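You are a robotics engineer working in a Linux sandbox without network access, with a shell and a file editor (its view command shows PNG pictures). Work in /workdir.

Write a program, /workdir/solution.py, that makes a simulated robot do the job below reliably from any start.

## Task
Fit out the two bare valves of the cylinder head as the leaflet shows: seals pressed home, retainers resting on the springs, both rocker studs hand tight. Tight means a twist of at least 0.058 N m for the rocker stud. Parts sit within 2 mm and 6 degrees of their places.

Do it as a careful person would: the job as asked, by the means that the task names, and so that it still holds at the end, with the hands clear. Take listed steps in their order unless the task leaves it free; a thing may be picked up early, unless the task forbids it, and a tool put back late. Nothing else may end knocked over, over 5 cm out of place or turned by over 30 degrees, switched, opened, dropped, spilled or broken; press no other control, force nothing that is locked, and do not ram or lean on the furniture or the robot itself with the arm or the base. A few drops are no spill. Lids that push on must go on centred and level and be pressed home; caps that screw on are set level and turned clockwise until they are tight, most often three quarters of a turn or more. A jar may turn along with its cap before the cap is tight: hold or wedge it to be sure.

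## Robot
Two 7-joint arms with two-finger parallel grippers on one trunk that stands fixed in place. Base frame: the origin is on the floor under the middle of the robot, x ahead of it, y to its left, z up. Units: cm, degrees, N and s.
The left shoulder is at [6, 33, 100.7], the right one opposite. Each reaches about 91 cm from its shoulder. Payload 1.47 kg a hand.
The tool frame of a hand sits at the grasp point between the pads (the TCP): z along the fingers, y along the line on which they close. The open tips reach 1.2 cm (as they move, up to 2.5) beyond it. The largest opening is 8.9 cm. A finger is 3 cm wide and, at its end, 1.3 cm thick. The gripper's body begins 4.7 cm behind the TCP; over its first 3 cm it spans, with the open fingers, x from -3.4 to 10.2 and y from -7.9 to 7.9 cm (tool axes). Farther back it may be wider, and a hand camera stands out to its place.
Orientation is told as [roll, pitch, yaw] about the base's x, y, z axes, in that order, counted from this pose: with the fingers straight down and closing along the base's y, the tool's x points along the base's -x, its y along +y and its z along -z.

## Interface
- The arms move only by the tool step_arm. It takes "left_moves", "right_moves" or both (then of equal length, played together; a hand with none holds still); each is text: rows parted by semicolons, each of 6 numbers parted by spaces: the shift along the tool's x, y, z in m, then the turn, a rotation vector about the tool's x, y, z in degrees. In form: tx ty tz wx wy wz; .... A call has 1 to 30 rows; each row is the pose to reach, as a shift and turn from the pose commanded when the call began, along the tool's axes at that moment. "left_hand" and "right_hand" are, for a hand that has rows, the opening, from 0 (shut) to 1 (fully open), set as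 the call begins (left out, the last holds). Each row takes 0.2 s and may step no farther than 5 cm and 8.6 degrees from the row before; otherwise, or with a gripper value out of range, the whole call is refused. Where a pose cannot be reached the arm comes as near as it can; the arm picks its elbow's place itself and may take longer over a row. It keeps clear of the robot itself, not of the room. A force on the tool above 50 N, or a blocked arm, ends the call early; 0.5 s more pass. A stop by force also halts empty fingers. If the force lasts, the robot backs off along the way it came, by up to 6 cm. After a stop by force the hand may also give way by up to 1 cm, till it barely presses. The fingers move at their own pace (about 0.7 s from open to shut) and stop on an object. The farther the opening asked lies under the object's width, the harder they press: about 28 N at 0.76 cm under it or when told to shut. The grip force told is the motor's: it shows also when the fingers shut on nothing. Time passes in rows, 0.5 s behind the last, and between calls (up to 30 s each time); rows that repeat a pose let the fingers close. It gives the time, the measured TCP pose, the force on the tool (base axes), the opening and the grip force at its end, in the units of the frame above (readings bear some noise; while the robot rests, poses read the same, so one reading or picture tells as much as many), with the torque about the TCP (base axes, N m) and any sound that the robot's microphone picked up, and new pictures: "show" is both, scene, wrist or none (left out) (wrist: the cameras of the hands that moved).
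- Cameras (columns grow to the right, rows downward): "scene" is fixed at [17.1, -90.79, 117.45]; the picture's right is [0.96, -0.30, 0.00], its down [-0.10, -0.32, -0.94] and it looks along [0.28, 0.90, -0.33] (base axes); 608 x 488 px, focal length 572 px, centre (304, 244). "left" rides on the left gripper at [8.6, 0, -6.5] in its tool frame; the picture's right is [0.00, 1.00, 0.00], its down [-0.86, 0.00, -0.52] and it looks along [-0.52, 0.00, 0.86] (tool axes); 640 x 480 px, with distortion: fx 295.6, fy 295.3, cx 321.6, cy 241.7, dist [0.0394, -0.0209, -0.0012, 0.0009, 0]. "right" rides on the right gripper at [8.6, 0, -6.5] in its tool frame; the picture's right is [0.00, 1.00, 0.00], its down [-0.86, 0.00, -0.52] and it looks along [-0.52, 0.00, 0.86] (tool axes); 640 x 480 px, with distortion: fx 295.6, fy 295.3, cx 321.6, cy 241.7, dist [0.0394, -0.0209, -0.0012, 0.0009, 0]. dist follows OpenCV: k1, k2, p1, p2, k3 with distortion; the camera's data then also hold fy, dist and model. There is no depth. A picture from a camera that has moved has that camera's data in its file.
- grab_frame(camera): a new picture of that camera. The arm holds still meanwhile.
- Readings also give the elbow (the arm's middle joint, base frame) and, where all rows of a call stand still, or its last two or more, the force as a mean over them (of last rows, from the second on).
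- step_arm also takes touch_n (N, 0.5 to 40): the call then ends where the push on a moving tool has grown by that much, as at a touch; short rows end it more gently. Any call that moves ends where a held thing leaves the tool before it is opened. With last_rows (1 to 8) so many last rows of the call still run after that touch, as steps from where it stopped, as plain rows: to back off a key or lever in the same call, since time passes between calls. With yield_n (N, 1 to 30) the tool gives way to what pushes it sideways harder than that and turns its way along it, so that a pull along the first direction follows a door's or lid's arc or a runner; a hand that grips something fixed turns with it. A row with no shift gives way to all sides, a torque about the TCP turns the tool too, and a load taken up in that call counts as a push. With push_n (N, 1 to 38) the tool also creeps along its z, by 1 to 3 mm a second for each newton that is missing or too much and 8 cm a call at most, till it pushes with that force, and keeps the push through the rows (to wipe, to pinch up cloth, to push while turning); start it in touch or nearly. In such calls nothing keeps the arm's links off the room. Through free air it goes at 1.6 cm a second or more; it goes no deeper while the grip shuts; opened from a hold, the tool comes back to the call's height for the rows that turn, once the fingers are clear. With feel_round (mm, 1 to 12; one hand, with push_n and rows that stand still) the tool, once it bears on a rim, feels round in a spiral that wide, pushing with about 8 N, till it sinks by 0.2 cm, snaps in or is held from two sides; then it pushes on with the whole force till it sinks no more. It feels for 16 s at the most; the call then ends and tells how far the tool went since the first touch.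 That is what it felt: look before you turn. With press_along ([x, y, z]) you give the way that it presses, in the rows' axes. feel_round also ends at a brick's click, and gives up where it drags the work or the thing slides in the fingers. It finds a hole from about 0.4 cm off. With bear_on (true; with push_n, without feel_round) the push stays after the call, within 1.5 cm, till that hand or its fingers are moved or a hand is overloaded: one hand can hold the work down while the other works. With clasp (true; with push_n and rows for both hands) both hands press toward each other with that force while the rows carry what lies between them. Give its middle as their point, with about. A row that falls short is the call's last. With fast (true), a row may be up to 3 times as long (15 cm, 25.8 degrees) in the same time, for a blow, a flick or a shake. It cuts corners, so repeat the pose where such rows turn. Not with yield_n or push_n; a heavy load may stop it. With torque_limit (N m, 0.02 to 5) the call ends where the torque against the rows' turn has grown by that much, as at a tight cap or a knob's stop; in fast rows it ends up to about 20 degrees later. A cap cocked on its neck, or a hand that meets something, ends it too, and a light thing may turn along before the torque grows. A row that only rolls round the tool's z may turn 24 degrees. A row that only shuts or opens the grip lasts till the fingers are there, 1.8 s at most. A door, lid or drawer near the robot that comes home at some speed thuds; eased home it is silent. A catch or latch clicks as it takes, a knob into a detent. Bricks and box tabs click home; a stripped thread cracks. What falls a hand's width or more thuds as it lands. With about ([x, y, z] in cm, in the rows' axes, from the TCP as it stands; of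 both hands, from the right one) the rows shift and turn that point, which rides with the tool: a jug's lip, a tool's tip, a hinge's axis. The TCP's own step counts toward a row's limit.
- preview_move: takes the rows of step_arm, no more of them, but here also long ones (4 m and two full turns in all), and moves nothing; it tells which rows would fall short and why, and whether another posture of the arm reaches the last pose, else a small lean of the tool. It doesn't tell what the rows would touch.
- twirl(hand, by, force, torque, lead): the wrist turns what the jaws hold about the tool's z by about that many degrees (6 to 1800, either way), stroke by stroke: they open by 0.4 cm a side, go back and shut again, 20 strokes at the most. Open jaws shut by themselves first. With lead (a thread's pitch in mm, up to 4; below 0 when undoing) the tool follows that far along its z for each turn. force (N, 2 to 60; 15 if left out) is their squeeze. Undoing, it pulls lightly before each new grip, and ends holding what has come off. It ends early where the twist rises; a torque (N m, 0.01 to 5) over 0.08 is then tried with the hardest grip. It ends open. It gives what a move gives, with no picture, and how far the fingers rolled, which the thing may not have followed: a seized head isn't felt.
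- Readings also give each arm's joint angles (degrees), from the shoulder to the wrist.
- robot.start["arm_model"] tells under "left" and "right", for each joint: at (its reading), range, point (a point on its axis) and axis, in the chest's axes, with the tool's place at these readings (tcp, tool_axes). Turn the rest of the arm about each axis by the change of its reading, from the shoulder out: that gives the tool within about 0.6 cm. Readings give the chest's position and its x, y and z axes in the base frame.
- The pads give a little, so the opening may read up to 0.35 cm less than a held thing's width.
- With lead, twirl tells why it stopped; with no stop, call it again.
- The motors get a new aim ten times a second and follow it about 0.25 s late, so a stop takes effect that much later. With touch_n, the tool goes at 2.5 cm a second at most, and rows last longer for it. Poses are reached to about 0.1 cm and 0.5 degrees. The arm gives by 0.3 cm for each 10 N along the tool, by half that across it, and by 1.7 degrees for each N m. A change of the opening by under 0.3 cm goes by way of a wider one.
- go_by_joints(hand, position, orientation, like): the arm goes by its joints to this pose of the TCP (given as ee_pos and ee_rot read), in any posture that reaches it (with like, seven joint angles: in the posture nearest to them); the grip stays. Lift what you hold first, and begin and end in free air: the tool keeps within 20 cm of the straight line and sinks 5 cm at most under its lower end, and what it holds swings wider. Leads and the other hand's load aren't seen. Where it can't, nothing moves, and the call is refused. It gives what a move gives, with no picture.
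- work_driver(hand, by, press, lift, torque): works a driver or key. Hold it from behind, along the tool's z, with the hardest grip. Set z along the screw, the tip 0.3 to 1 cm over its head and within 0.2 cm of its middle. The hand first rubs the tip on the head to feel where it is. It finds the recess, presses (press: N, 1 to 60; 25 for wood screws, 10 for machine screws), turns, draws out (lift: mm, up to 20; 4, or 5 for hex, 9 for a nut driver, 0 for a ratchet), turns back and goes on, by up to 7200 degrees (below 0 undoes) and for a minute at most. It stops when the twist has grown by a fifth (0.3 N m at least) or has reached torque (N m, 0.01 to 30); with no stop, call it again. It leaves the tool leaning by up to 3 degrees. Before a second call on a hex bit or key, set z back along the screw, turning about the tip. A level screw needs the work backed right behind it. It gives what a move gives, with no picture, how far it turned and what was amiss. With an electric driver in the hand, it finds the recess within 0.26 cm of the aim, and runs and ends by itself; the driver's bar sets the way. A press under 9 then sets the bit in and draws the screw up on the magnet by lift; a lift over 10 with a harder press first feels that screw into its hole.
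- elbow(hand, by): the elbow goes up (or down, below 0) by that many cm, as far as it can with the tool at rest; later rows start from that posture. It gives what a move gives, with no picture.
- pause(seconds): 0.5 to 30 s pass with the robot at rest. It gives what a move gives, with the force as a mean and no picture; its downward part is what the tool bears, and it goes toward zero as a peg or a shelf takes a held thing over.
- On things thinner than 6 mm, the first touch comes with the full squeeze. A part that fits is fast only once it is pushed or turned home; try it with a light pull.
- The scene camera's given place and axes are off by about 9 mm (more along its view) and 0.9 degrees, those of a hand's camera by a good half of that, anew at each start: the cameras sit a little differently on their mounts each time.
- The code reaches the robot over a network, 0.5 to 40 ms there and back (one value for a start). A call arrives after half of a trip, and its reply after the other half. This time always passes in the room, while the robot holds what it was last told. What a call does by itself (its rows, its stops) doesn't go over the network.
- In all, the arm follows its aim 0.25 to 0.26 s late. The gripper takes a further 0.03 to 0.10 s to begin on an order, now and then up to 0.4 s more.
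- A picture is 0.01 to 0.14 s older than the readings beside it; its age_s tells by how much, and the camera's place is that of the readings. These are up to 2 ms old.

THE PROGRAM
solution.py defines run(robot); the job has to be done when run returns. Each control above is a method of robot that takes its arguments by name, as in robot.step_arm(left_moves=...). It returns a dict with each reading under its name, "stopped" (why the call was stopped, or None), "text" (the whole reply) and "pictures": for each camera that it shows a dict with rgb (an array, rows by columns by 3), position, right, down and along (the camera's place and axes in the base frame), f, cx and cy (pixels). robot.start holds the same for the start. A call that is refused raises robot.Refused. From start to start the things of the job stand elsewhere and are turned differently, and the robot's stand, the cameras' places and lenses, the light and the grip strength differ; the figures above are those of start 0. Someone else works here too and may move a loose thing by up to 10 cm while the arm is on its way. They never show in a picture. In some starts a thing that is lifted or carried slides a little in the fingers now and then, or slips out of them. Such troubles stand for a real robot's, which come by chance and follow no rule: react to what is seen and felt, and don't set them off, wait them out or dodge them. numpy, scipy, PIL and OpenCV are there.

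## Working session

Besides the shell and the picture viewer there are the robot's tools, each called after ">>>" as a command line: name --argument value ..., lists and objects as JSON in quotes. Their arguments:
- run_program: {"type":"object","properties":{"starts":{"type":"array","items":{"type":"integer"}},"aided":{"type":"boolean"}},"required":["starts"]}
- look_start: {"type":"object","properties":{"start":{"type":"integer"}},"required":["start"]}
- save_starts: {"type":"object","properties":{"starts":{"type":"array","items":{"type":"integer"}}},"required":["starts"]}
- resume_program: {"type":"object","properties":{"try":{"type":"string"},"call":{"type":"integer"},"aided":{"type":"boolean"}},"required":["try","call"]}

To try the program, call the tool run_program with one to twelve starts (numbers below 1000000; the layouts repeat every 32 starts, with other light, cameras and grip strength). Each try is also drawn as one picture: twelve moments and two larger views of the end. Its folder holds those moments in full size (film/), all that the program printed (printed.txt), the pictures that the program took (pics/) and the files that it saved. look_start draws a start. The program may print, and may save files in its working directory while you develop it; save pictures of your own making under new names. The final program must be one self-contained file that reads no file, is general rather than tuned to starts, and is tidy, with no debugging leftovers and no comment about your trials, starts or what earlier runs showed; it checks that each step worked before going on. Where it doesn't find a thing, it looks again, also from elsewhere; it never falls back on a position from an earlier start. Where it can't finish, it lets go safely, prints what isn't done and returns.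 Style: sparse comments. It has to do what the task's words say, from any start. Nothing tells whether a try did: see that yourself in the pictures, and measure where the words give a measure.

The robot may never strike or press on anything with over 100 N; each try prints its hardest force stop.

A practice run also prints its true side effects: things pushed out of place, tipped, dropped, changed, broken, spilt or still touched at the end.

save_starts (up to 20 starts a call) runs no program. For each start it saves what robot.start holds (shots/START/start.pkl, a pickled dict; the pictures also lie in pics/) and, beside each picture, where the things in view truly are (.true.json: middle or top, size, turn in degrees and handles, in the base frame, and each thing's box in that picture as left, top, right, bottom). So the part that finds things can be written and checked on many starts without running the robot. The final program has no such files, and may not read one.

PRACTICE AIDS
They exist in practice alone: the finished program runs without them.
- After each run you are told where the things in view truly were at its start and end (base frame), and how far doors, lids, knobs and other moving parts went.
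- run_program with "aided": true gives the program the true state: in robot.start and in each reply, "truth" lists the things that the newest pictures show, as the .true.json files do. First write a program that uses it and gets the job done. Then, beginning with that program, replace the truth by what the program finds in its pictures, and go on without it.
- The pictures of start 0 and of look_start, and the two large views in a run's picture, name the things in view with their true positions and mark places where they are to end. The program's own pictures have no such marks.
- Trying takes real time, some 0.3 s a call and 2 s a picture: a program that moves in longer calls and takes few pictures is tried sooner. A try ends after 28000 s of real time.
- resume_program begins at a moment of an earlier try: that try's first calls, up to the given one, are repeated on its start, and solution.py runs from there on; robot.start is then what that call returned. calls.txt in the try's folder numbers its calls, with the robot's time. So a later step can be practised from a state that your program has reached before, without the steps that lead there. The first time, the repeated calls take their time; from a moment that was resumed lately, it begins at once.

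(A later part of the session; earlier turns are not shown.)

```bash
cd /workdir && cat src/d_see.py src/e_arm.py
```

```text
# ---------------------------------------------------------------- finding parts

EDGE, COLOURED, PLAIN = range(3)


def ramp(value, low, high):
    return np.clip((value - low) / (high - low), 0, 1)


def sample(image, pixels):
    flat = pixels.astype(np.float32).reshape(-1, pixels.shape[-2], 2)
    return cv2.remap(image, flat, None, cv2.INTER_LINEAR).reshape(pixels.shape[:-1] + image.shape[2:])


def finger_points(gap, across=(-1.5, -0.75, 0, 0.75, 1.5), heights=(0, 0.5, 1, 1.5, 2.2, 3, 3.8, 4.6, 5.4, 6.2)):
    """Points on both fingers, in the tool's frame."""
    return np.array([(x * (1 - 0.05 * h * out), side * (gap / 2 + out * (0.63 + 0.45 * h)), tip_reach(gap) - h)
                     for side in (-1, 1) for x in across for h in heights for out in (0, 1)])


class Sight:
    """What a view shows of edges and of the parts' colours."""

    BLURS = (0, 1.2, 2.5)
    WOOD = np.array([(x, y, TABLE) for x in (-26, -24, -22, -11.5) for y in range(-36, 37, 3)], float)
    RACK = np.array([(x, y, RACK_TOP) for x in (-19.2, -14.8) for y in range(-19, 29, 2)], float)
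    DECK = np.array([(x, y, 0) for x in (-3.6, 2.5, 7.8) for y in range(-21, 22, 3)], float)

    def __init__(self, view):
        self.view = view
        self.free = np.ones(view.rgb.shape[:2], np.float32)
        corners = view.tool[0] + finger_points(view.gap, (-1.6, 1.6), (-0.1, 3, 6.2, 8)) @ view.tool[1].T
        for finger in np.split(view.project(corners), 2):
            cv2.fillConvexPoly(self.free, cv2.convexHull(np.int32(finger)), 0)
        self.free[:2] = self.free[-55:] = self.free[:, [0, 1, -2, -1]] = 0
        red, green, blue = cv2.split(np.log(cv2.GaussianBlur(view.rgb.astype(np.float32), (0, 0), 0.7) + 12))
        light, warmth, redness = (red + green + blue) / 3, red - blue, red - green

        slopes = [cv2.Scharr(c, -1, 1, 0) / 32 + 1j * cv2.Scharr(c, -1, 0, 1) / 32
                  for c in (light, cv2.GaussianBlur(warmth, (0, 0), 0.5) * 1.3)]
        strength = np.sqrt(sum(np.abs(s) ** 2 for s in slopes)) + 1e-6
        field = sum(s * s for s in slopes) / strength / (cv2.dilate(strength, np.ones((5, 5))) + 0.025)
        self.edges = self.levels(np.dstack([field.real, field.imag]).astype(np.float32), 0.35)

        wood, rack, deck = (view.project(p[self.shows(p + 0.1 * Z)]) for p in (self.WOOD, self.RACK, self.DECK))
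        casts = [sample(warmth, p) - own for p, own in ((wood, 0.24), (rack, 0), (deck, -0.05)) if len(p)]
        warmth = cv2.GaussianBlur(warmth, (0, 0), 0.6) - (np.median(np.concatenate(casts)) if casts else 0)
        shade = (np.median(sample(light, rack)) if len(rack) > 7 else np.percentile(light, 90)) - light
        blue, red = ramp(-warmth, 0.25, 0.55), ramp(redness, 0.3, 0.5)
        pale = ramp(-warmth, -0.17, -0.07) * (1 - blue)
        steel = pale * ramp(shade, 0.05, 0.3)
        self.colours = {name: self.levels(np.uint8(255 * image)) for name, image in dict(
            blue=blue, red=red, brass=ramp(warmth, 0.33, 0.52) * (1 - red), pale=pale, steel=steel,
            black=(steel + ramp(shade, 0.8, 1.3) * (1 - blue)) / 2).items()}

    def levels(self, image, gain=0.0):
        return [cv2.addWeighted(cv2.GaussianBlur(image, (0, 0), blur), 1 + gain * blur, image, 0, 0) if blur else image
                for blur in self.BLURS]

    def shows(self, points, parts=()):
        """Which points lie in the picture, hidden neither by a finger nor by the room or the parts."""
        view = self.view
        pixels = view.project(points)
        shown = sample(self.free, pixels) > 0.5
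        in_tool = (points - view.tool[0]) @ view.tool[1]
        shown |= (np.abs(in_tool[:, 1]) < view.gap / 2 + 0.1) & (np.abs(pixels - view.centre) < view.centre - [4, 58]).all(1)
        shown &= (points - view.eye) @ view.axes[:, 2] > 3
        steps = np.array([0.4, 0.8, 1.2, 1.7, 2.3, 3, 3.7, 4.5, 5.5, 6.5, 7.5, 9, 11, 14])[:, None, None]
        way = view.eye - points[shown]
        shown[shown] = (clearance(points[shown] + np.minimum(steps, 0.7 * norm(way)[:, None]) * unit(way), parts) > 0).all(0)
        return shown

    def model(self, part, others):
        """The part's visible edges and colour probes, with their pixels and how these follow its pose."""
        view, shape = self.view, part.shape
        eye = part.local(view.eye)

        def clear(points, steps):
            return (shape.distance(points + steps[:, None, None] * unit(eye - points)) > -0.012).all(0)

        ahead = np.r_[np.arange(0.06, 1, 0.1), np.arange(1.1, 4.6, 0.22)]
        edges, steps = shape.edges(eye)
        points = np.concatenate([edges, shape.faces, shape.around])
        kinds = np.r_[np.full(len(edges), EDGE), np.where(shape.plain, PLAIN, COLOURED), np.full(len(shape.around), PLAIN)]
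        keep = clear(points, ahead)
        keep[-len(shape.around):] &= clear(shape.around, -ahead)
        whole = np.bincount(kinds[keep], minlength=3) + 1e-6
        keep[keep] = self.shows(part.place(points[keep]), others)
        share = keep[kinds == EDGE].sum() / whole[EDGE]
        if share < 0.25:
            return None
        world, kinds = part.place(points[keep]), kinds[keep]
        pixels = view.project(world)
        moves = [*np.eye(3), *[np.cross(axis, world - part.middle) for axis in np.eye(3)]]
        slopes = np.stack([view.project(world + 0.01 * move) - pixels for move in moves]) / 0.01
        along = (view.project(part.place((edges + 0.01 * steps)[keep[:len(edges)]])) - pixels[kinds == EDGE]) @ [100, 100j]
        normals = -along ** 2 / (np.abs(along) + 1e-9)
        tones = np.where(kinds == PLAIN, -1 / whole[PLAIN], 1 / whole[COLOURED])[kinds != EDGE]
        length = np.abs(along).sum()
        return pixels, slopes, np.c_[normals.real, normals.imag], tones * length / share, length

    def rate(self, shape, model, changes, level):
        """Sums of the edges' and of the colour's support for each change of the pose."""
        pixels, slopes, normals, tones, _ = model
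        pixels = pixels + np.tensordot(changes, slopes, 1)
        edges = (sample(self.edges[level], pixels[:, :len(normals)]) * normals).sum((1, 2))
        colour = sample(self.colours[shape.colour][level], pixels[:, len(normals):]) @ tones / 255 if len(tones) else 0 * edges
        return np.array([edges, colour])


def fit(part, sights, play, others=(), basis=np.eye(3), colour=0.6, stages=4):
    """The pose near the part's that the sights support best.

    The play is how far it may shift (cm) and turn (degrees) along and about the axes of the basis.
    """
    play = np.array(play) * ([1] * 3 + [np.pi / 180] * 3)
    scale = np.kron(np.eye(2), basis.T) * play[:, None]
    random = np.random.default_rng(0)
    gone, spread = np.zeros(6), np.eye(6)
    part = Part(part.shape, part.position, part.axes)
    for stage in range(stages + 1):
        models = [(sight, model) for sight in sights if (model := sight.model(part, others))]
        if not models:
            return part
        length = sum(model[4] for _, model in models)

        def rate(changes, level):
            return sum(sight.rate(part.shape, model, changes @ scale, level) for sight, model in models) / length

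        if stage == stages:
            part.edge_score, tone = rate(np.zeros((1, 6)), 0)[:, 0]
            part.score = part.edge_score + colour * tone
            return part
        mean = np.zeros(6)
        for _ in range(3):
            tries = mean + random.standard_normal((160, 6)) @ np.linalg.cholesky(spread + 1e-5 * np.eye(6)).T
            blur = np.mean([np.tensordot((tries[:20] - mean) @ scale, m[1][:, ::5], 1).std() for _, m in models])
            edges, colours = rate(tries, 0 if stage == stages - 1 else np.searchsorted([1.2, 3], blur))
            best = tries[np.argsort(0.008 * ((tries + gone) ** 2).sum(1) - edges - colour * colours)[:16]]
            spread = 0.25 * spread + 0.75 * (best - mean).T @ (best - mean) / 16
            mean = best.mean(0)
        gone, change = gone + mean, mean @ scale
        part = Part.around(part.shape, part.middle + change[:3], turn(change[3:]) @ part.axes)


def ground(x, y):
    """The height of the table, the rack or the deck."""
    return np.select([(np.abs(x - RACK_X) < 2.8) & (beyond(y, -27.6, 29) < 0), (x > -4.6) & (np.abs(y) < 24)],
                     [RACK_TOP, 0], TABLE)


def resting(shape, x, y, lean=0, heading=0):
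    """A part on the ground there, leaning so much toward the heading."""
    lean += 6 * (shape is STUD and lean == 90)
    part = Part.around(shape, np.array([x, y, 0.0]), about(Z, heading) @ about(Y, lean))
    part.position[2] += ground(x, y) - part.place(shape.rims[0])[:, 2].min() + 0.3 * (shape is PLATE)
    return part


def guesses(shape, x, y):
    """Ways in which a part may rest there, each with its play: the plain ones, and those that need a prop."""
    def ways(leans, step, play, lift=0):
        parts = [resting(shape, x, y, lean, heading) for lean in leans for heading in range(0, 360, step)]
        return [(Part(shape, part.position + lift * Z, part.axes), play) for part in parts]

    if shape is PLATE:
        return ways([0], 30, (0.8, 0.8, 0.2, 2, 2, 14), 1.2 * (ground(x, y) == RACK_TOP)), []
    if shape.height < 1:
        return ([way for lift in (0, 0.85) for way in ways([0], 360, (0.35, 0.35, 0.2, 1, 1, 0), lift)],
                ways([20], 60, (0.35, 0.35, 0.25, 10, 10, 0)))
    standing = ways([0, 180] if shape is SEAL else [0], 360, (0.4, 0.4, 0.05, 1, 1, 0))
    if shape is SEAL:
        return standing + ways([90], 45, (0.3, 0.3, 0.05, 1, 1, 22)), ways([60], 45, (0.3, 0.3, 0.15, 15, 15, 22))
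    lying = ways([90], 30, (0.7, 0.7, 0.05, 1, 1, 14))
    return standing + lying[:6 if shape is SPRING else 12], []


def best_pose(shape, x, y, sights, others):
    """The part of this shape that the sights show best near the place."""
    spots = np.r_[ring(1, 0.8, 6)[0], ring(0.7, 1.7, 6)[0]] + [x, y, ground(x, y)]
    sights = [sight for sight in sights if sight.shows(spots).mean() > 0.3]
    sights = sorted(sights, key=lambda sight: norm(sight.view.eye - [x, y, TABLE]))[:5]
    fits = []
    for ways, doubt in zip(guesses(shape, x, y), (0, 0.03)):
        tries = [(fit(guess, sights[:3], play, others, stages=1), play) for guess, play in ways]
        for part, play in sorted(tries, key=lambda tried: -tried[0].score)[:3]:
            fits.append(fit(part, sights, np.multiply(play, 0.6), others))
            fits[-1].score -= doubt + max(0, fits[-1].sunk(others) - 0.25)
    return max(fits, key=lambda part: part.score)


class Search:
    """Looks for parts in several sights at once, either on the table and the rack or on the head's deck."""

    def __init__(self, sights, deck=False):
        self.sights = sights
        self.x, self.y = np.meshgrid(np.arange(*(-5, 9) if deck else (-28, 3), 0.25), np.arange(-44, 47, 0.25), indexing="ij")
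        floor = ground(self.x, self.y)
        roomy = (floor == RACK_TOP) | (room_distance(np.dstack([self.x, self.y, floor + 0.6])) > 0.3)
        self.zone = roomy & ((floor == 0) == deck)
        self.layers = [self.layer(height) for height in (0.9, 1.6)]

    def layer(self, height):
        """Maps of the colours and of the edges at a height over the ground, as a mean of the sights."""
        points = np.dstack([self.x, self.y, ground(self.x, self.y) + height])
        coarse = points[::4, ::4] + [0.4, 0.4, 0]
        maps, total = {}, 0.1
        for sight in self.sights:
            shown = sight.shows(coarse.reshape(-1, 3)).reshape(coarse.shape[:2]).repeat(4, 0).repeat(4, 1)
            share, pixels = shown * self.zone * (20 / norm(points - sight.view.eye)) ** 2, sight.view.project(points)
            heading = unit(sight.view.project(points + 0.1 * X) - pixels) @ [1, 1j]
            seen = {name: sample(levels[0], pixels) / 255 for name, levels in sight.colours.items()}
            seen["edges"] = sample(sight.edges[1], pixels) @ [1, -1j] * heading ** 2
            maps = {name: maps.get(name, 0) + share * values for name, values in seen.items()}
            total = total + share
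        return {name: values / total * (total > 0.15) for name, values in maps.items()}

    def peaks(self, shape, taken, count):
        """Likely places: more of the part's colour lies there than round them, or a disc's rim."""
        votes, size = 0, 4 * min(shape.radius, 3)
        offsets = np.arange(-9, 10)[:, None] + 1j * np.arange(-9, 10) + 1e-6
        rim = np.exp(-(np.abs(offsets) - size) ** 2) * (np.abs(offsets) / offsets) ** 2
        for maps in self.layers:
            colour = maps[shape.colour]
            level = cv2.GaussianBlur(colour, (0, 0), 0.55 * size) - 0.9 * cv2.GaussianBlur(colour, (0, 0), 1.5 * size)
            if shape.height < 1:
                level += 2 * (cv2.filter2D(maps["edges"].real, -1, rim.real)
                              - cv2.filter2D(maps["edges"].imag, -1, rim.imag)) / np.abs(rim).sum()
            votes = np.maximum(votes, level * self.zone)
        for part in taken:
            points = np.dstack([self.x, self.y, np.full_like(self.x, part.middle[2])])
            votes[(part.distance(points) < 0.5 * shape.radius) | (norm(points - part.middle) < 1.2)] = 0
        for _ in range(count):
            k = np.unravel_index(votes.argmax(), votes.shape)
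            if votes[k] < 0.05:
                return
            yield self.x[k], self.y[k]
            votes[np.hypot(self.x - self.x[k], self.y - self.y[k]) < 1 + shape.radius] = 0

    def find(self, shape, count, taken):
        """Up to so many parts of the shape, apart from those already taken."""
        found = []
        for x, y in self.peaks(shape, taken, count + 5):
            if sum(part.score > 1.3 * shape.sure for part in found) >= count:
                break
            if all(norm(part.middle[:2] - [x, y]) > shape.radius + 1 for part in found if part.score > shape.sure):
                found.append(best_pose(shape, x, y, self.sights, taken))
        found = sorted((part for part in found if part.score > shape.sure), key=lambda part: -part.score)
        return [part for k, part in enumerate(found)
                if all(norm(part.middle - other.middle) > 1.5 * shape.radius for other in found[:k])][:count]


# ---------------------------------------------------------------- arms

class Arm:
    """One arm. Every move starts from the latest reading, so errors do not add up."""

    def __init__(self, robot, side, calibration):
        self.robot, self.side, self.calibration = robot, side, calibration
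        self.sign = 1 if side == "left" else -1
        self.model = robot.start["arm_model"][side]
        self.base = np.array(robot.start["chest position"]) + self.model["point"][0]
        self.held, self.width, self.barred = None, 0.0, []
        self.note(robot.start)

    def note(self, reply):
        """Takes in a reply. The joint angles give the TCP with less noise than its own reading."""
        model, side = self.model, self.side
        tcp = np.array(model["tcp"], float)
        for now, then, point, axis in [*zip(reply[side + "_joint angles"], model["at"], model["point"], model["axis"])][::-1]:
            tcp = point + about(np.array(axis), now - then) @ (tcp - point)
        tcp = reply["chest position"] + tcp @ np.array(reply["chest axes"])
        self.reading = (0.75 * tcp + 0.25 * np.array(reply[side + "_ee_pos"]),
                        Rotation.from_euler("xyz", reply[side + "_ee_rot"], degrees=True).as_matrix() @ DOWN)
        self.reply, self.gap, self.stopped = reply, reply[side + "_finger_gap"], reply.get("stopped") or ""
        self.position, self.axes = self.calibration.to_head(*self.reading)

    def view(self):
        return View(self.reply, self.side, self.reading)

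    @property
    def shoulder(self):
        return self.calibration.to_head(self.base)[0]

    def outward(self, position, axes):
        """The yaw at which the camera faces away from the shoulder, mid-range for the wrist."""
        way = position - 24.7 * axes[..., 2] - self.shoulder
        return np.degrees(np.arctan2(way[..., 1], way[..., 0])) + 180

    def twist(self, position, axes):
        yaw = np.degrees(np.arctan2(-axes[..., 1, 0] - axes[..., 0, 1], axes[..., 1, 1] - axes[..., 0, 0]))
        return wrap(yaw - self.outward(position, axes))

    def stretch(self, position, axes):
        """The distance from the shoulder to the wrist."""
        fingers = axes[..., 2]
        way = position - 24.7 * fingers - self.shoulder
        return norm(way - 7.6 * unit(way - fingers * np.sum(way * fingers, -1, keepdims=True)))

    def effort(self, position, axes):
        """Nil in the middle of the arm's range, endless beyond it."""
        stretch, twist = self.stretch(position, axes), np.abs(self.twist(position, axes))
        out = (stretch > 64.2) | (stretch < 19) | (twist > 140)
        for spot, barred in self.barred:
            out = out | (norm(position - spot) < 8) & ((axes * barred).sum((-1, -2)) > 2.7)
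        return np.where(out, np.inf, ramp(stretch, 61, 64) ** 2 + ramp(-stretch, -30, -19) ** 2 + 0.5 * ramp(twist, 70, 140) ** 2)

    def path(self, start, end, pace=4.5, turn_pace=8.0):
        """Poses from one pose to another; the wrist turns the way that its range allows."""
        twists = [self.twist(*start), self.twist(*end)]
        wrist = self.sign * self.reply[self.side + "_joint angles"][6]
        for k, (position, axes) in enumerate((start, end)):
            if abs(wrist - twists[k]) > 250 and np.trace(axes.T @ self.axes) > 2.9:
                twists[k] += np.copysign(360, wrist)
        yaws = np.array(twists) + [self.outward(*start), self.outward(*end)]
        turned = np.hypot(yaws[1] - yaws[0], angle(start[1][:, 2], end[1][:, 2]))
        count = int(np.ceil(max(norm(end[0] - start[0]) / pace, turned / turn_pace, 1)))
        while True:
            poses = [(start[0] + t * (end[0] - start[0]),
                      frame_of(-unit((1 - t) * start[1][:, 2] + t * end[1][:, 2]))
                      @ hand_axes((1 - t) * yaws[0] + t * yaws[1], 0)) for t in np.linspace(0, 1, count + 1)]
            if all(np.trace(a[1].T @ b[1]) > 1 + 2 * np.cos(np.radians(turn_pace + 0.2)) for a, b in zip(poses, poses[1:])):
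                return poses[1:]
            count += 1

    def rows(self, poses):
        return ";".join(" ".join(f"{v:.5f}" for v in (
            *(position - self.position) @ self.axes / 100,
            *Rotation.from_matrix(self.axes.T @ axes).as_rotvec(degrees=True))) for position, axes in poses)

    def step(self, poses, gap=None, **options):
        options[self.side + "_moves"] = self.rows(poses)
        if gap is not None:
            options[self.side + "_hand"] = float(np.clip(gap / 8.9, 0, 1))
        try:
            self.note(self.robot.step_arm(**options))
        except self.robot.Refused as refusal:
            raise Trouble(f"a move was refused: {refusal}") from None
        if self.held and self.gap < self.width - 0.6 or "left the tool" in self.stopped:
            name, self.held = self.held.shape.name if self.held else "part", None
            raise Lost(f"the {name} slipped from the fingers")

    @property
    def pose(self):
        return self.position, self.axes

    @property
    def load(self):
        """The held part where it is now."""
        return self.held.moved(*self.pose)

    def go(self, *stops, gap=None, look=False, pace=4.5, **options):
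        """Moves through the poses, or until a touch; with look, returns the picture taken at the last one."""
        stops = list(stops)
        while stops:
            poses, ends = [], []
            for start, end in zip([self.pose] + stops, stops):
                poses += self.path(start, end, pace)
                ends.append(len(poses))
            count = len(poses) if len(poses) < 30 else 24
            stops = [stop for stop, end in zip(stops, ends) if end > count]
            shown = look and not stops
            self.step(poses[:count] + poses[-1:] * shown, gap, **options, **{"show": "wrist"} if shown else {})
            if self.stopped and "touch_n" in options:
                return None
            position, axes = poses[count - 1]
            if self.stopped or norm(self.position - position) > 1.3 or np.trace(axes.T @ self.axes) < 2.99:
                raise Trouble(f"the {self.side} arm was held up: {self.stopped or 'out of reach'}")
        if look:
            view = self.view()
            view.holes = self.calibration.place(view)
            self.position, self.axes = view.tool
            return view

    def shift(self, way, **options):
        return self.go((self.position + way, self.axes), **options)

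    def reaches(self, stops):
        """Asks the robot whether the arm can go through these poses."""
        poses = [pose for start, end in zip([self.pose] + stops, stops) for pose in self.path(start, end, 25, 50)]
        try:
            text = self.robot.preview_move(**{self.side + "_moves": self.rows(poses)})["text"]
            if "fall short" in text: log(text[:200])  #DEV
            return "fall short" not in text
        except self.robot.Refused:
            return True

    def over(self, start, end, parts, held=None):
        """The stops on a way from pose to pose that keeps the hand, and what it holds, clear of everything."""
        points = np.r_[finger_points(self.gap), BODY, held.place(held.shape.faces) if held else BODY[:1]]

        def room(positions, axes):
            world = positions[:, None] + points @ axes.swapaxes(1, 2)
            return np.minimum(clearance(world, parts), world[..., 2] - TABLE - 6).min(1)

        low, high = sorted((start[0][2], end[0][2]))
        for level in np.r_[np.arange(low, high, 2), high + np.arange(0, 16, 2)]:
            a, b = [(np.r_[position[:2], max(position[2], level)], axes) for position, axes in (start, end)]
            positions, axes = map(np.array, zip(a, *self.path(a, b, 1.5, 6)))
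            free = room(positions, axes)
            needs = [free[k] + 0.1 * norm(positions - positions[k]) - 0.1 for k in (0, -1)]
            if min(free[0], free[-1]) > 0.8 and (free > np.minimum(np.minimum(*needs), 2.5)).all():
                break
        return [a] * bool(level > start[0][2]) + [b] + [end] * bool(level > end[0][2])

    def eye_at(self, eye, yaw, tilt):
        axes = hand_axes(yaw, tilt)
        return np.array(eye, float) - axes @ self.calibration.mount(self.side)[0], axes

    def parked(self):
        spot = self.shoulder + [24, 17 * self.sign, 10]
        return spot, hand_axes(self.outward(spot, DOWN) + np.clip(self.twist(*self.pose), -120, 120), 0)
```

```bash
cd /workdir && cat src/f_plan.py
```

```text
# ---------------------------------------------------------------- planning

def box(*spans):
    """Points on the edges and the near face of a box on the hand; the last span counts back from the TCP."""
    grid = np.stack(np.meshgrid(*[np.linspace(a, b, 2 + int((b - a) / 1.6)) for a, b in spans]), -1).reshape(-1, 3)
    ends = (grid == grid.min(0)) | (grid == grid.max(0))
    return grid[(ends.sum(1) > 1) | (grid[:, 2] == spans[2][0])] * [1, 1, -1]


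# The gripper's body, its knuckles, its plug, the camera with its stalk, and the wrist.
BODY = np.concatenate([box((-2.6, 3), (-5.2, 5.2), (4.7, 15)), box((-0.8, 0.8), (-8.7, 8.7), (4.3, 9)),
                       box((-5.5, -3.4), (-1.7, 1.7), (8, 12)), box((8.4, 10.2), (-1.3, 1.3), (6.1, 9.8)),
                       box((3, 11.1), (-1.3, 1.3), (7.7, 10)), ring(4.5, -16, 12)[0], ring(6, -22, 12)[0]])
SPINS = np.array([about(Z, yaw) for yaw in range(0, 360, 10)])
TILTS = (0, 6, 12, 18, 25, 32, 38, 45, 52, 58, 75, 90, 105, 114, 122, 135, 148)
RISE = 6.0


def hand_room(position, axes, gap, parts, whole=True):
    """How much room each point of the hand, or of its fingertips, has beyond what it needs. Poses may be stacked."""
    points = finger_points(gap, np.linspace(-1.5, 1.5, 7))
    needs = 0.03 + 0.05 * (tip_reach(gap) - points[:, 2])
    if whole:
        points, needs = np.r_[points, BODY], np.r_[needs, np.full(len(BODY), 0.45)]
    else:
        points, needs = points[needs < 0.09], needs[needs < 0.09]
    return clearance(position[..., None, :] + points @ np.swapaxes(axes, -1, -2), parts) - needs


def tightness(room):
    return np.inf if room.min() < 0 else 0.7 * np.exp(-room.min() / 0.35) + 0.02 * np.exp(-room / 0.5).sum() ** 0.7


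def along(way):
    """Offsets along a way, and on upward from its end."""
    legs = [np.linspace(a, b, 1 + int(norm(b - a) / 1.1), endpoint=False) for a, b in zip(way, way[1:])]
    return np.concatenate(legs + [way[-1] + np.outer([0, 2, 4.5, 8, 12], Z)])


class Grip:
    """How a part sits in the hand: the tilt between their axes, and where on the pads its hold lies."""

    def __init__(self, shape, hold, tilt, depth, shift):
        height, self.width, low, high = hold
        self.tilt, self.axes = tilt, hand_axes(0, tilt)
        tip = Z * height + self.axes @ [shift, 0, depth]
        self.position = tip - self.axes[:, 2] * tip_reach(self.width)
        self.cost = np.inf
        fingers = self.position + finger_points(self.width + 0.4, np.linspace(-1.5, 1.5, 13)) @ self.axes.T
        for aside in (0, -0.3, 0.3) if shape.distance(fingers).min() > 0.1 else ():
            band = (Z * np.linspace(low, high, 40)[:, None] + aside * X - tip) @ self.axes
            depths = -band[(np.abs(band[:, 0]) < 1.4) & (band[:, 2] < 0), 2]
            share = min(len(depths) / 40 * (high - low) / min(high - low, 1.4), 1)
            if share > 0.25:
                self.cost = min(self.cost, 4 * (1 - share) + 3 * (1 - min(depths.max() / 0.5, 1)) + 10 * abs(aside)
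                                + 0.4 * abs(shift) + 0.3 * shape.holds.index(hold) + min(abs(tilt), 45) / 60)

    @staticmethod
    @cache
    def all(shape):
        tilts = [tilt for tilt in sorted({*TILTS, *np.negative(TILTS)}) if abs(tilt) < 60 or shape.height > 1.3]
        depths = (-0.3, -0.13, 0.03, 0.16, 0.3, 0.5) if shape.height < 2 else (0.03, 0.3, 0.55, 0.9)
        shifts = (0, -0.5, 0.5, -1, 1) + (-1.4, 1.4) * (shape is SEAL)
        grips = [Grip(shape, *way) for way in product(shape.holds, tilts, depths, shifts)]
        return sorted((grip for grip in grips if grip.cost < np.inf), key=lambda grip: grip.cost)

    def pose(self, part, spin):
        axes = part.axes @ spin
        return part.position + axes @ self.position, axes @ self.axes


# A way is a list of offsets from the hand's pose at the part: one for the open hand, one for it with the part.
Access = namedtuple("Access", "cost spin gap empty laden")
Target = namedtuple("Target", "part drop cost final")
Carry = namedtuple("Carry", "cost arm part grip pick target place")


class Planner:
    """Finds the grip and the arm with which a part can be taken and put somewhere else."""

    def __init__(self, arms, others, active):
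        self.arms, self.others, self.active, self.known = arms, others, active, {}

    def access(self, part, grip, arm, drop=None):
        """The best way for the arm to pick the part up or, given the drop that is allowed, to put it down."""
        key = part, grip, drop
            spins = SPINS if part.shape.round else SPINS[::18]
            positions, axes = grip.pose(part, spins)
            positions = positions + Z * (drop or 0)
            costs = (angle(axes[..., 2], -Z) / 45) ** 2
            costs[costs > 2.1] = np.inf
            for gap, whole in ((grip.width, False), (grip.width + 0.7, False), (grip.width + 0.7, True)):
                if (free := costs < np.inf).any():
                    room = hand_room(positions[free], axes[free], gap, self.others, whole)
                    costs[free] += np.where(room.min(1) < 0, np.inf, 0)
            self.known[key] = spins, positions, axes, costs, {}
        spins, positions, axes, costs, ways = self.known[key]
        costs = costs + arm.effort(positions, axes)
        best = None
        for k in np.argsort(costs):
            if costs[k] >= (best.cost - 0.3 if best else np.inf):
                break
            if k not in ways:
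                ways[k] = self.ways(part, grip, positions[k], axes[k], drop is None)
            if ways[k]:
                cost, gap, empty, laden = ways[k]
                cost += costs[k] + arm.effort(positions[k] + [empty[-1], laden[-1]] + 0.5 * Z, axes[k]).max()
                if cost < (best.cost if best else np.inf):
                    best = Access(cost, spins[k], gap, empty, laden)
        return best

    def ways(self, part, grip, position, axes, picking):
        """The opening and the ways in and out that leave the hand and the part room, with their cost."""
        ways = [np.array([0 * Z, RISE * Z])]
        back = -axes[:, 2]
        if picking and back[2] < 0.97:
            for side, lift, slant in product((0, -5, 5), (0.3, 2.2), (back, unit(back - 0.6 * Z))):
                ways.append(np.cumsum([0 * Z, 0.2 * Z, side * Y, (lift - 0.2) * Z, (RISE - lift) * slant], 0))
        best = (np.inf,)
        for (k, way), spare in product(enumerate(ways[:5]), (1.3, 0.7)):
            cost = 0.3 * (k > 0) + (spare < 1) * (0.6 if picking else 0.2)
            if cost < best[0] - 0.3:
                cost += tightness(hand_room(position + along(way), axes, grip.width + spare, self.others))
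                best = min(best, (cost, grip.width + spare, way), key=lambda option: option[0])
        body = part.place(part.shape.faces)
        for way in [best[2]] + ways if best[0] < np.inf else ():
            room = clearance(body + along(way)[:, None], self.others).min(1)
            if not picking or (room.min() > min(room[0], 0.2) - 0.05 and room[-6:].min() > min(room[0] + 0.1, 0.2) - 0.05
                               and hand_room(position + along(way), axes, grip.width, self.others).min() > 0):
                return *best, way
        return None

    def carry(self, part, targets):
        """The best carry to any of the targets; a weak grip counts for more on the way to a final place."""
        best, bound = None, np.inf
        for grip in Grip.all(part.shape):
            if grip.cost > bound:
                break
            for arm in self.arms:
                pick = self.access(part, grip, arm)
                for target in targets if pick else ():
                    if place := self.access(target.part, grip, arm, target.drop):
                        cost = (grip.cost + 2 * target.final * max(grip.cost - 2.5, 0) + pick.cost + place.cost
                                + target.cost + 0.3 * (arm is not self.active))
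                        if cost < (best.cost if best else np.inf):
                            best = Carry(cost, arm, part, grip, pick, target, place)
                            bound = min(bound, cost - 1.2, grip.cost + 1.5 + target.cost)
        return best

    def rests(self, shape):
        """Places on the open table where a part may be put down for a new grip."""
        spots = np.array([(-24, y, TABLE + 1) for y in range(-24, 25, 2)], float)
        room = np.min([norm(spots - part.middle) for part in self.others] + [np.full(len(spots), 9)], 0)
        room -= np.abs(spots[:, 1] - 5) / 30
        standing, lying = [], []
        for _ in range(2):
            x, y, _ = spots[room.argmax()]
            room[np.abs(spots[:, 1] - y) < 10] = 0
            standing += [Target(resting(shape, x, y, 0, heading), 0.1, 0, False) for heading in ([0] if shape.round else [0, 90, 270])]
            lying += [Target(resting(shape, x, y, 90, heading), 0.7, 1, False) for heading in range(0, 360, 45) if shape.height > 1.3]
        return standing + lying

    def route(self, part, targets):
        """The first carry on the way to one of the targets: straight there, or by way of the table."""
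        def cheapest(carries):
            return min(filter(None, carries), key=lambda carry: carry.cost, default=None)

        starts = [part]
        if part.shape in (SHIM, SPRING):
            starts = [p for p in (part, Part.around(part.shape, part.middle, part.axes @ about(X, 180))) if p.lean < 125]
        best = cheapest(self.carry(start, targets) for start in starts)
        if best and best.cost < 8:
            return best
        # A small part that lies awkwardly can also be taken askew.
        askew = [Part.around(part.shape, part.middle, about(Z, yaw) @ part.axes)
                 for yaw in (-28, -14, 14, 28) if part.shape is SEAL and 45 < part.lean < 135]
        rests, found = self.rests(part.shape), []
        for group in (starts, askew):
            for rest in rests:
                first = cheapest(self.carry(start, [rest]) for start in group)
                if first and (second := self.carry(rest.part, targets) if targets else first):
                    found.append(first._replace(cost=first.cost + second.cost))
                    if rest.cost == 0 or len(found) > 3:
                        break
            if found or best:
                break
        return cheapest(found + [best])
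```

```bash
cd /workdir && cat src/g_job.py devtail.py build.py dv.sh
```

```text
# ---------------------------------------------------------------- the job

LEFT, RIGHT = VALVES.values()
THREAD, LEAD = 1.1, 0.18
# The parts in their places, in the leaflet's order; the studs as they stand before they are screwed in.
GOALS = [Part(shape, place) for shape, *place in [
    (SHIM, 0, LEFT, 0), (PLATE, STUD_X, (LEFT + RIGHT) / 2, BOSS_TOP),
    (SEAT, 0, LEFT, 0.15), (SEAT, 0, RIGHT, 0), (STUD, STUD_X, LEFT, 2.15), (STUD, STUD_X, RIGHT, 2.15),
    (SEAL, 0, LEFT, 1.05), (SEAL, 0, RIGHT, 1.05), (SPRING, 0, LEFT, 0.32), (SPRING, 0, RIGHT, 0.17),
    (RETAINER, 0, LEFT, 4.92), (RETAINER, 0, RIGHT, 4.77)]]
# For each shape: the height at which it first meets something on its way down, and how far
# above its place it may stop and still be past every rim for sure.
ENTRY = {SHIM: (STEM_TOP, 1.2), PLATE: (BOSS_TOP + 0.3, 0.6), SEAT: (STEM_TOP, 0.45), STUD: (2.5, 0.0),
         SEAL: (STEM_TOP, 2.0), SPRING: (STEM_TOP, 0.3), RETAINER: (5.4, 0.0)}


def label(goal):
    side = "left" if goal.position[1] > LEFT - 1 else "right"
    return goal.shape.name if goal.shape in (SHIM, PLATE) else f"{side} {goal.shape.name}"


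def hand_pose(held, axes, goal):
    """The hand's pose, near these axes, that brings the held part to the goal."""
    if held.shape.round:
        frame = frame_of(axes @ held.axes[:, 2])
        axes = frame @ frame_of(goal.axes[:, 2] @ frame) @ frame.T @ axes
    else:
        axes = goal.axes @ held.axes.T
    return goal.position - axes @ held.position, axes


def likeliest(parts):
    return max(parts, key=lambda part: part.score)


def plain_to_see(part):
    return part.score > 0.7 * part.shape.sure or part.edge_score > 0.3


class Job:
    def __init__(self, robot):
        self.calibration = Calibration(np.zeros(4), [])
        self.arms = [Arm(robot, side, self.calibration) for side in SIDES]
        self.active, self.loose, self.fitted, self.surveys = None, [], [], 0
        self.todo = [label(goal) for goal in GOALS] + ["tightening the left stud", "tightening the right stud"]

    def others(self, part=None):
        return [other for other in self.loose + self.fitted if other is not part]

    def use(self, arm):
        """Gets the other arm out of this one's way."""
        if self.active is not arm:
            self.park()
            self.active = arm
            arm.note(arm.reply)

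    def travel(self, arm, pose, **options):
        self.use(arm)
        return arm.go(*arm.over(arm.pose, pose, self.others(), arm.held), **options)

    def park(self):
        if self.active:
            self.travel(self.active, self.active.parked())
        self.active = None

    # ------------------------------------------------------------ looking

    def locate(self):
        """Finds the head in the first pictures, or else from high above the bench."""
        for tilt in (None, 35, 50, 20):
            for arm in self.arms if tilt else ():
                arm.go((np.array([45, 20 * arm.sign, 115]), hand_axes(-20 * arm.sign, tilt - 20)), look=True)
            views = [arm.view() for arm in self.arms]
            found = sorted(((find_head(view), view) for view in views), key=lambda pair: -pair[0][0])
            if found[0][0][0] > 4:
                calibration = Calibration(found[0][0][1:], views)
                if max([calibration.place(view) for _, view in found]) > 4:
                    break
        else:
            raise Trouble("the cylinder head was not found")
        self.calibration, self.active = calibration, self.arms[0]
        for arm in self.arms:
            arm.calibration = calibration
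            arm.note(arm.reply)

    def survey(self):
        """Looks over the bench with both hands and finds the loose parts; each survey looks from new places."""
        offset = np.array([(0, 0, 0), (-2, 4, -2), (2, -5, 1), (0, 2, 3)][self.surveys % 4])
        self.surveys += 1
        views = []
        for arm in sorted(self.arms, key=lambda arm: (arm is self.active) == (self.surveys == 1)):
            s = arm.sign
            poses = [arm.eye_at(offset + (x, y * s, z), yaw * s, tilt) for x, y, z, yaw, tilt in [
                (-20, -6, 15, 90, 12), (-20, 15, 15, 90, 12), (-6, 9, 21, 130, 35), (-6, 5, 21, 230, 35),
                (-23, 12, 15, -90, 12), (-23, 33, 15, -90, 12)]]
            for pose in poses[::-1] if arm.twist(*arm.pose) * s > 0 else poses:
                try:
                    views.append(self.travel(arm, pose, gap=8.9, look=True))
                except Trouble as trouble:
                    print(trouble)
        for view in views:
            self.calibration.place(view, learn=False)
        sights = [Sight(view) for view in views]
        self.loose = []
        for deck in (False, True):
            wanted = [shape for shape in (SHIM, SEAL, SEAT, PLATE, SPRING, STUD, RETAINER) if self.missing(shape)]
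            search = wanted and Search(sights, deck)
            for shape in wanted:
                found = search.find(shape, self.missing(shape), self.others())
                self.loose += [part for part in found if part.score > (1 + 0.2 * deck) * shape.sure]
        log('survey', [v.holes for v in views], np.round(self.calibration.state[:3], 2), ' '.join('%s%.2f' % (p.shape.name[-4:], p.score) for p in self.loose))  #DEV
        record_survey(views, self)  #DEV

    def missing(self, shape):
        return sum(goal.shape is shape for goal in GOALS) - sum(part.shape is shape for part in self.others())

    def sharpen(self, part, view):
        """The loose part as a close view shows it."""
        sight, others, shape = Sight(view), self.others(part), part.shape
        if not sight.model(part, others):
            return part
        tilt = 5 if shape.height < 1 else 3 if 3 < part.lean < 177 else 0.3
        spin = 3 if shape is PLATE or 45 < part.lean < 135 else 0
        seen = likeliest(fit(part, [sight], (play, play, 0.03, tilt, tilt, spin), others) for play in (0.15, 0.45))
        record('pick', view, part, others, seen)  #DEV
        if not plain_to_see(seen):
            raise Lost(f"the {shape.name} is not where it was")
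        return seen

    def look_at_load(self, arm, pose):
        """Moves to the pose and sees how the part sits in the fingers: as it was taken, or after a slide."""
        view = arm.go(pose, look=True)
        sights, others, load = [Sight(view)], self.others(), arm.taken.moved(*arm.pose)
        seen = fit(load, sights, (0.12, 0.04, 0.05, 0.4, 2 if load.shape.height < 1 else 0.6, 0.3), others, arm.axes)
        slid = likeliest(fit(Part(load.shape, load.position - drop * Z, load.axes), sights, (0.25, 0.05, 0.2, 1, 5, 1), others, arm.axes)
                    for drop in (0, 0.45, 0.9))
        record('held', view, load, others, seen)  #DEV
        if slid.score > seen.score + 0.04:
            log('SLID %.2f' % slid.score, np.round(slid.middle - load.middle, 2), round(slid.lean))  #DEV
            seen, arm.taken = slid, slid.within(*arm.pose)
        arm.held = seen.within(*arm.pose)

    def inspect(self, arm, goal):
        """The part that was just put in its place, as it is seen from above."""
        shape = goal.shape
        view = arm.go((np.r_[arm.position[:2], max(arm.position[2] + 5, 11)], arm.axes), look=True)
        sights, others = [Sight(view)], self.others()
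        if shape is PLATE:
            seen = likeliest(fit(goal, sights, (play, play, 0.02, 0.5, 0.5, 10 * play), others) for play in (0.15, 0.45))
        else:
            seen = fit(goal, sights, (0.05, 0.05, 0.1, 1.5, 1.5, 0), others)
            high = likeliest(fit(Part(shape, goal.position + lift * Z), sights, (0.1, 0.1, 0.2, 6, 6, 0), others)
                        for lift in np.arange(0.35, ENTRY[shape][0] - goal.position[2] + 0.4, 0.6))
            seen = high if high.score > seen.score + 0.05 else seen
        record('placed', view, goal, others, seen)  #DEV
        if not plain_to_see(seen):
            raise Lost(f"the {label(goal)} is not in its place")
        return seen

    # ------------------------------------------------------------ handling

    def plan(self, goal):
        """The next part to take, and its carry: toward the goal, or out of the way of the part that is wanted."""
        shape = goal.shape
        parts = sorted((part for part in self.loose if part.shape is shape),
                       key=lambda part: (norm(part.position[:2] - goal.position[:2]) > 1, part.lean > 35))
        if not parts:
            raise Lost(f"no {shape.name} is in sight")
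        jobs = [(part, [Target(goal, shape.drop, 0, True)]) for part in parts]
        near = sorted(self.loose, key=lambda other: norm(other.middle - parts[0].middle))
        jobs += [(other, []) for other in near[1:] if norm(other.middle - parts[0].middle) < 7]
        for part, targets in jobs:
            planner = Planner(self.arms, self.others(part), self.active)
            for _ in range(8):
                carry = planner.route(part, targets)
                if not carry:
                    break
                log('plan', describe(carry))  #DEV
                if self.in_reach(part, carry):
                    return part, carry
        raise Lost(f"there is no way to take the {shape.name}")

    def in_reach(self, part, carry):
        """Asks the robot about the carry, and bars the pose that it cannot reach."""
        arm, grip = carry.arm, carry.grip
        self.use(arm)
        pick, place = grip.pose(carry.part, carry.pick.spin), grip.pose(carry.target.part, carry.place.spin)
        before, after, above = [(pose[0] + way[-1], pose[1]) for pose, way in (
            (pick, carry.pick.empty), (pick, carry.pick.laden), (place, carry.place.laden))]
        first = arm.over(arm.pose, before, self.others()) + [pick, after]
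        if arm.reaches(first + arm.over(after, above, self.others(part), carry.part.within(*pick)) + [place]):
            return True
        arm.barred.append(place if arm.reaches(first) else pick)
        return False

    def pick(self, part, carry):
        arm, grip, access = carry.arm, carry.grip, carry.pick
        position, axes = grip.pose(carry.part, access.spin)
        view = self.travel(arm, (position + access.empty[-1], axes), gap=access.gap, look=True)
        seen = self.sharpen(part, view)
        self.loose[self.loose.index(part)] = seen
        taken = carry.part.within(part.position, part.axes).moved(seen.position, seen.axes)
        position, axes = hand_pose(carry.part.within(position, axes), axes, taken)
        way = [(position + offset, axes) for offset in access.empty[:0:-1]]
        arm.go(*way[1:], (position + access.empty[1] * min(1, 1.2 / norm(access.empty[1])), axes), touch_n=3)
        if not arm.stopped:
            arm.go((position, axes), touch_n=3)
        log('pick off', np.round(arm.position - position, 2), bool(arm.stopped))  #DEV
        if norm(arm.position - position) > 0.55:
            arm.go(*[pose for pose in way[::-1] if pose[0][2] > arm.position[2]])
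            arm.barred.append((position, axes))
            raise Lost(f"the fingers met something on their way to the {part.shape.name}")
        arm.step([arm.pose], gap=0)
        log('grip %.2f/%.2f' % (arm.gap, grip.width), arm.reply[arm.side + '_finger_force'], arm.reply[arm.side + '_force'])  #DEV
        if not -0.45 < arm.gap - grip.width < 0.5:
            arm.step([arm.pose], gap=access.gap)
            arm.go(*way[::-1])
            raise Lost(f"the fingers missed the {part.shape.name}")
        arm.held = arm.taken = taken.within(*arm.pose)
        arm.held.position[1] -= arm.held.middle[1]
        arm.width = arm.gap
        self.loose.remove(seen)
        arm.go(*[(position + offset, axes) for offset in access.laden[1:]], pace=2)

    def release(self, arm, gap):
        arm.held = None
        arm.step([arm.pose], gap=gap)

    def put_down(self, arm, rest, axes, gap):
        """Lowers the held part onto the table."""
        position, axes = hand_pose(arm.held, axes, rest)
        self.travel(arm, (position + 4 * Z, axes))
        self.look_at_load(arm, (position + 2 * Z, axes))
        position, axes = hand_pose(arm.held, axes, rest)
        arm.go((position + 0.8 * Z, axes), (position - 0.5 * Z, axes), touch_n=2)
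        self.loose.append(Part(rest.shape, np.r_[arm.load.position[:2], rest.position[2]], rest.axes))
        self.release(arm, gap)
        arm.shift(RISE * Z)

    def insert(self, arm, goal, axes):
        """Lines the held part up with its place by sight, then lowers it by touch."""
        hover = Part(goal.shape, np.r_[goal.position[:2], ENTRY[goal.shape][0] + 0.9])
        position, axes = hand_pose(arm.held, axes, hover)
        self.travel(arm, (position + 2.5 * Z, axes))
        for _ in range(3):
            for _ in range(3):
                self.look_at_load(arm, hand_pose(arm.held, axes, hover))
                if norm(arm.load.position[:2] - goal.position[:2]) < 0.25 and arm.load.lean < 3:
                    break
            arm.go(hand_pose(arm.held, axes, Part(goal.shape, hover.position - 0.4 * Z)), touch_n=3)
            if self.lower(arm, goal):
                return
            arm.shift((hover.position - arm.load.position) * Z)
        raise Trouble(f"the {label(goal)} does not go in")

    def lower(self, arm, goal):
        """Brings the held part down past every rim, feeling round where it rests on one."""
        def miss():
            log('  low', np.round(arm.load.position - goal.position, 2), arm.stopped[-90:-45], 'SNAP' * ('snap' in arm.reply['text']), arm.reply[arm.side + '_force'], truth_near(arm.load, goal))  #DEV
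            return arm.load.position - goal.position

        def press(force, aim=0.0):
            arm.shift(-miss() * [aim, aim, 1] - 0.6 * Z, touch_n=force, pace=1.5)

        shape, slack = goal.shape, ENTRY[goal.shape][1]
        press(3, 0.6)
        if shape is PLATE:
            for _ in range(6):
                if norm(miss()[:2]) < 0.1:
                    break
                arm.shift(0.3 * Z - 0.6 * miss() * [1, 1, 0])
                press(2)
            return miss()[2] < slack
        for _ in range(3):
            before = miss()[2]
            if before < slack:
                break
            arm.step([arm.pose] * 2, push_n=6, feel_round=3, press_along=list(-Z @ arm.axes))
            if miss()[2] > before - 0.15 or miss()[2] < 0.25:
                break
        if shape is SEAL and miss()[2] < slack and "snap" not in arm.reply["text"]:
            press(16)
        return miss()[2] < max(slack, 0.25)

    def carry_out(self, part, carry):
        """Does one carry; tells whether it brought the part to its place."""
        arm, goal = carry.arm, carry.target.part
        self.pick(part, carry)
        axes = carry.grip.pose(goal, carry.place.spin)[1]
        if not carry.target.final:
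            self.put_down(arm, goal, axes, carry.place.gap)
            return False
        self.insert(arm, goal, axes)
        self.release(arm, carry.place.gap)
        seen = self.inspect(arm, goal)
        done = norm(seen.position[:2] - goal.position[:2]) < 0.2 and seen.position[2] < goal.position[2] + 0.25 and seen.lean < 6
        (self.fitted if done else self.loose).append(Part(goal.shape, goal.position) if done else seen)
        return done

    def fit_in(self, goal):
        for _ in range(10):
            checkpoint(self)  #DEV
            try:
                if self.carry_out(*self.plan(goal)):
                    self.todo.remove(label(goal))
                    for arm in self.arms:
                        arm.barred = []
                    return
            except Lost as trouble:
                print(trouble)
                self.survey()
        raise Trouble(f"the {label(goal)} could not be fitted")

    # ------------------------------------------------------------ screwing

    def stroke(self, stud):
        """The arm and the grip that can turn the stud farthest at a time, and the yaws from and to which."""
        ways = []
        for arm, tilt in product(self.arms, TILTS[:9]):
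            grip = Grip(STUD, STUD.holds[0], tilt, 0.9, 0)
            yaws = arm.outward(stud.position, DOWN) + np.arange(120, -121, -5)
            positions, axes = grip.pose(stud, np.array([about(Z, yaw) for yaw in yaws]))
            free = ((arm.effort(positions + 2 * Z, axes) < 1.3)
                    & (hand_room(positions - THREAD * Z, axes, grip.width + 1.3, self.others(stud)).min(1) > 0.1))
            ends = np.flatnonzero(np.diff(np.r_[0, free, 0])).reshape(-1, 2)
            ways += [(np.log(end - start) - tilt / 60, arm, grip, yaws[start], yaws[end - 1]) for start, end in ends if end - start > 6]
        if not ways:
            raise Trouble(f"the {label(stud)} cannot be turned")
        return max(ways, key=lambda way: way[0])[1:]

    def turn_stud(self, arm, stud, degrees, lead=0.0, **options):
        """Turns the hand clockwise about the stud; tells how far it went."""
        (position, axes), centre = arm.pose, stud.position
        steps = np.linspace(0, degrees, 1 + int(np.ceil(abs(degrees) / (20 if options.get("fast") else 8.3))))[1:]
        arm.step([(centre + about(Z, -a) @ (position - centre) - lead * a / 360 * Z, about(Z, -a) @ axes) for a in steps], **options)
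        went = -np.degrees(np.arctan2(*(arm.axes @ axes.T)[1::-1, 0]))
        return degrees / 2 + wrap(went - degrees / 2)

    def screw_in(self, stud):
        checkpoint(self)  #DEV
        arm, grip, first, last = self.stroke(stud)
        log('screw', arm.side, grip.tilt, round(first - last))  #DEV
        position, axes = grip.pose(stud, about(Z, first))
        gap, turned, span, stops = grip.width + 1.0, 0.0, first - last, 0
        self.travel(arm, (position + 3.5 * Z, axes), gap=gap, look=True)
        while turned < 3000 and stops < 2:
            arm.go((position - min(LEAD * turned / 360, THREAD) * Z, axes), touch_n=4)
            arm.step([arm.pose], gap=0)
            f0 = arm.reply[arm.side + '_force']  #DEV
            went = self.turn_stud(arm, stud, span, LEAD, torque_limit=0.1)
            turned += went
            log('  turn %d %d' % (went, turned), arm.stopped[20:70], 'g%.2f' % arm.gap, f0, arm.reply[arm.side + '_force'], arm.reply[arm.side + '_torque'], 'HEARD' * ('heard' in arm.reply['text']))  #DEV
            stops += bool(arm.stopped) and turned > 1500
            arm.step([arm.pose], gap=gap)
            if abs(went) > 1:
                self.turn_stud(arm, stud, -went, fast=True)
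        arm.shift(4 * Z, look=True)
        stud.position[2] -= THREAD
        log('screwed', truth_near(stud, stud))  #DEV
        self.todo.remove("tightening the " + label(stud))

    def run(self):
        self.locate()
        self.survey()
        self.work()

    def work(self):
        for k, goal in enumerate(GOALS):
            if label(goal) in self.todo:
                self.fit_in(goal)
            for stud in [part for part in self.fitted if part.shape is STUD and k >= 5]:
                if "tightening the " + label(stud) in self.todo:
                    self.screw_in(stud)
        self.park()


def run(robot):
    job = Job(robot)
    try:
        job.run()
    except Trouble as trouble:
        print(trouble)
    if job.todo:
        print("not done:", ", ".join(job.todo))

import pickle,time,traceback
cv2.setNumThreads(1)
class Logged:
    def __init__(s,robot):
        s._r=robot;s.start=robot.start;s.Refused=robot.Refused;s.n=0;s.last=robot.start;s.f=open('log.pkl','wb');s.truth={}
    def __getattr__(s,name):
        f=getattr(s._r,name)
        def call(**kw):
            s.n+=1
            o=f(**kw)
            if 't' in o: s.last=o
            pickle.dump((s.n,name,kw,{k:v for k,v in o.items() if k!='pictures'}),s.f);s.f.flush()
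            return o
        return call
DEV={}
def log(*a):
    r=DEV['robot']
    if DEV.get('prev')==(r.n,str(a)): return
    DEV['prev']=r.n,str(a)
    with open('dev.txt','a') as f: print('%3d %4.0f'%(r.n,r.last['t']),*a,file=f)
_print=print
def print(*a,**k):
    _print(*a,**k)
    if not k: log('!!',*a)
def flat(p): return p.shape.name,p.position,p.axes
def truth_near(p,goal=None):
    T=DEV['robot'].last.get('truth') or [];cal=DEV['job'].calibration
    c=p.middle if p.shape.round else p.place(np.array([1.1,0,.6]))
    T=[t for t in T if t['name'].endswith(p.shape.name)]
    if not T: return None
    t=min(T,key=lambda t:norm(cal.to_head(np.array(t['centre']))[0]-c))
    o=DEV.get('origin',cal.state[:3])
    if goal: return 'T %s l%d'%(np.round(np.array(t['centre'])-o-(c-p.position)-goal.position,2),t['tilt'])
    return np.array(t['centre'])-o,t['tilt'],t['yaw'],c
def record(tag,view,prior,others,seen):
    t=truth_near(seen)
    log(tag,seen.shape.name,'h%d s%.2f'%(view.holes,seen.score),'d',np.round(seen.middle-prior.middle,2),'at',np.round(seen.position,2),'l%.1f'%seen.lean,*(['ERR',np.round(t[3]-t[0],2),'l%d'%t[1]] if t else []))
    with open('fits.pkl','ab') as f: pickle.dump((DEV['robot'].n,tag,view.__dict__,flat(prior),[flat(o) for o in others],flat(seen),t),f)
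def describe(c):
    g=c.grip;tip=g.position+g.axes[:,2]*tip_reach(g.width)
    a=g.pose(c.part,c.pick.spin);b=g.pose(c.target.part,c.place.spin)
    return '== %s %s %s b%d e%.1f/%.1f c%.1f(%.1f,%.1f,%.1f) t%d gap%.1f way%d %s'%(c.part.shape.name,np.round(c.part.middle,1),c.arm.side,g.tilt,tip[2],tip[0],c.cost,g.cost,c.pick.cost,c.place.cost,angle(a[1][:,2],-Z),c.pick.gap-g.width,len(c.pick.empty),'' if c.target.final else 'REST %s'%np.round(c.target.part.middle))
def record_survey(views,job):
    with open('surveys.pkl','ab') as f: pickle.dump((DEV['robot'].n,[v.__dict__ for v in views],[flat(p) for p in job.loose],[flat(p) for p in job.fitted],job.calibration.__dict__),f)
def checkpoint(job):
    with open('states.pkl','ab') as f: pickle.dump((DEV['robot'].n,job.calibration.__dict__,[flat(p) for p in job.loose],[flat(p) for p in job.fitted],job.todo,job.active and job.active.side,job.surveys,DEV['robot'].start['arm_model'],DEV.get('origin')),f)
def restore(robot,run,n):
    import glob
    S={s.name:s for s in(SHIM,PLATE,SEAT,STUD,SEAL,SPRING,RETAINER)}
    with open(glob.glob('/workdir/runs/'+run+'/states.pkl')[0],'rb') as f:
        while (st:=pickle.load(f))[0]!=n: pass
    robot.start['arm_model']=st[7];job=Job(robot);job.calibration.__dict__.update(st[1])
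    if st[8] is not None: DEV['origin']=st[8]
    job.loose,job.fitted=[[Part(S[a],b,c) for a,b,c in l] for l in st[2:4]];job.todo=st[4];job.surveys=st[6]
    for a in job.arms:
        a.note(a.reply)
        if a.side==st[5]: job.active=a
    return job
_run=run;_init=Job.__init__
def init(self,robot): _init(self,robot);DEV['job']=self
Job.__init__=init
def run(robot):
    DEV['robot']=r=Logged(robot);t0=time.time()
    for t in robot.start.get('truth') or []:
        if 'shim' in t['name'] and robot.start['t']==0: DEV['origin']=np.array([t['centre'][0]+17,t['centre'][1]-26,84.2])
    try: (DEV.get('main') or _run)(r)
    except Exception: print(traceback.format_exc())
    log('end real %.0f cpu %.0f'%(time.time()-t0,time.process_time()))
import glob,sys
def source(upto='z',dev=True):
    s=''.join(open(f).read() for f in sorted(glob.glob('/workdir/src/*.py')) if f.split('/')[-1][0]<=upto).rstrip()+'\n'
    if not dev: s=''.join(l for l in s.splitlines(True) if '#DEV' not in l)
    return s
def load(upto='z'):
    open('/workdir/main.py','w').write(source(upto)+'\ndef log(*a): print(*a)\ndef record(*a): pass\n')
    import main
    return main
if __name__=='__main__':
    if sys.argv[1:2]==['final']: open('/workdir/solution.py','w').write(source(dev=False))
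    else:
        extra=''.join(open(f).read() for f in sys.argv[1:])
        open('/workdir/solution.py','w').write("import os\nos.environ['OMP_NUM_THREADS']=os.environ['OPENBLAS_NUM_THREADS']='1'\n"+source()+open('/workdir/devtail.py').read()+extra)
#!/bin/bash
# dv.sh run [grep -v pattern]
for d in /workdir/runs/$1; do echo "#### $d"; sed -e 's/as was asked; the commanded pose now lies on/T/; s/ank and bears again, or is held from two side/SANK/; s/\[ */[/g; s/  */ /g; s/ \]/]/g; s/\b0\././g' $d/dev.txt | grep -v -E "${2:-ZZZZ}" | cut -c1-170; done
```

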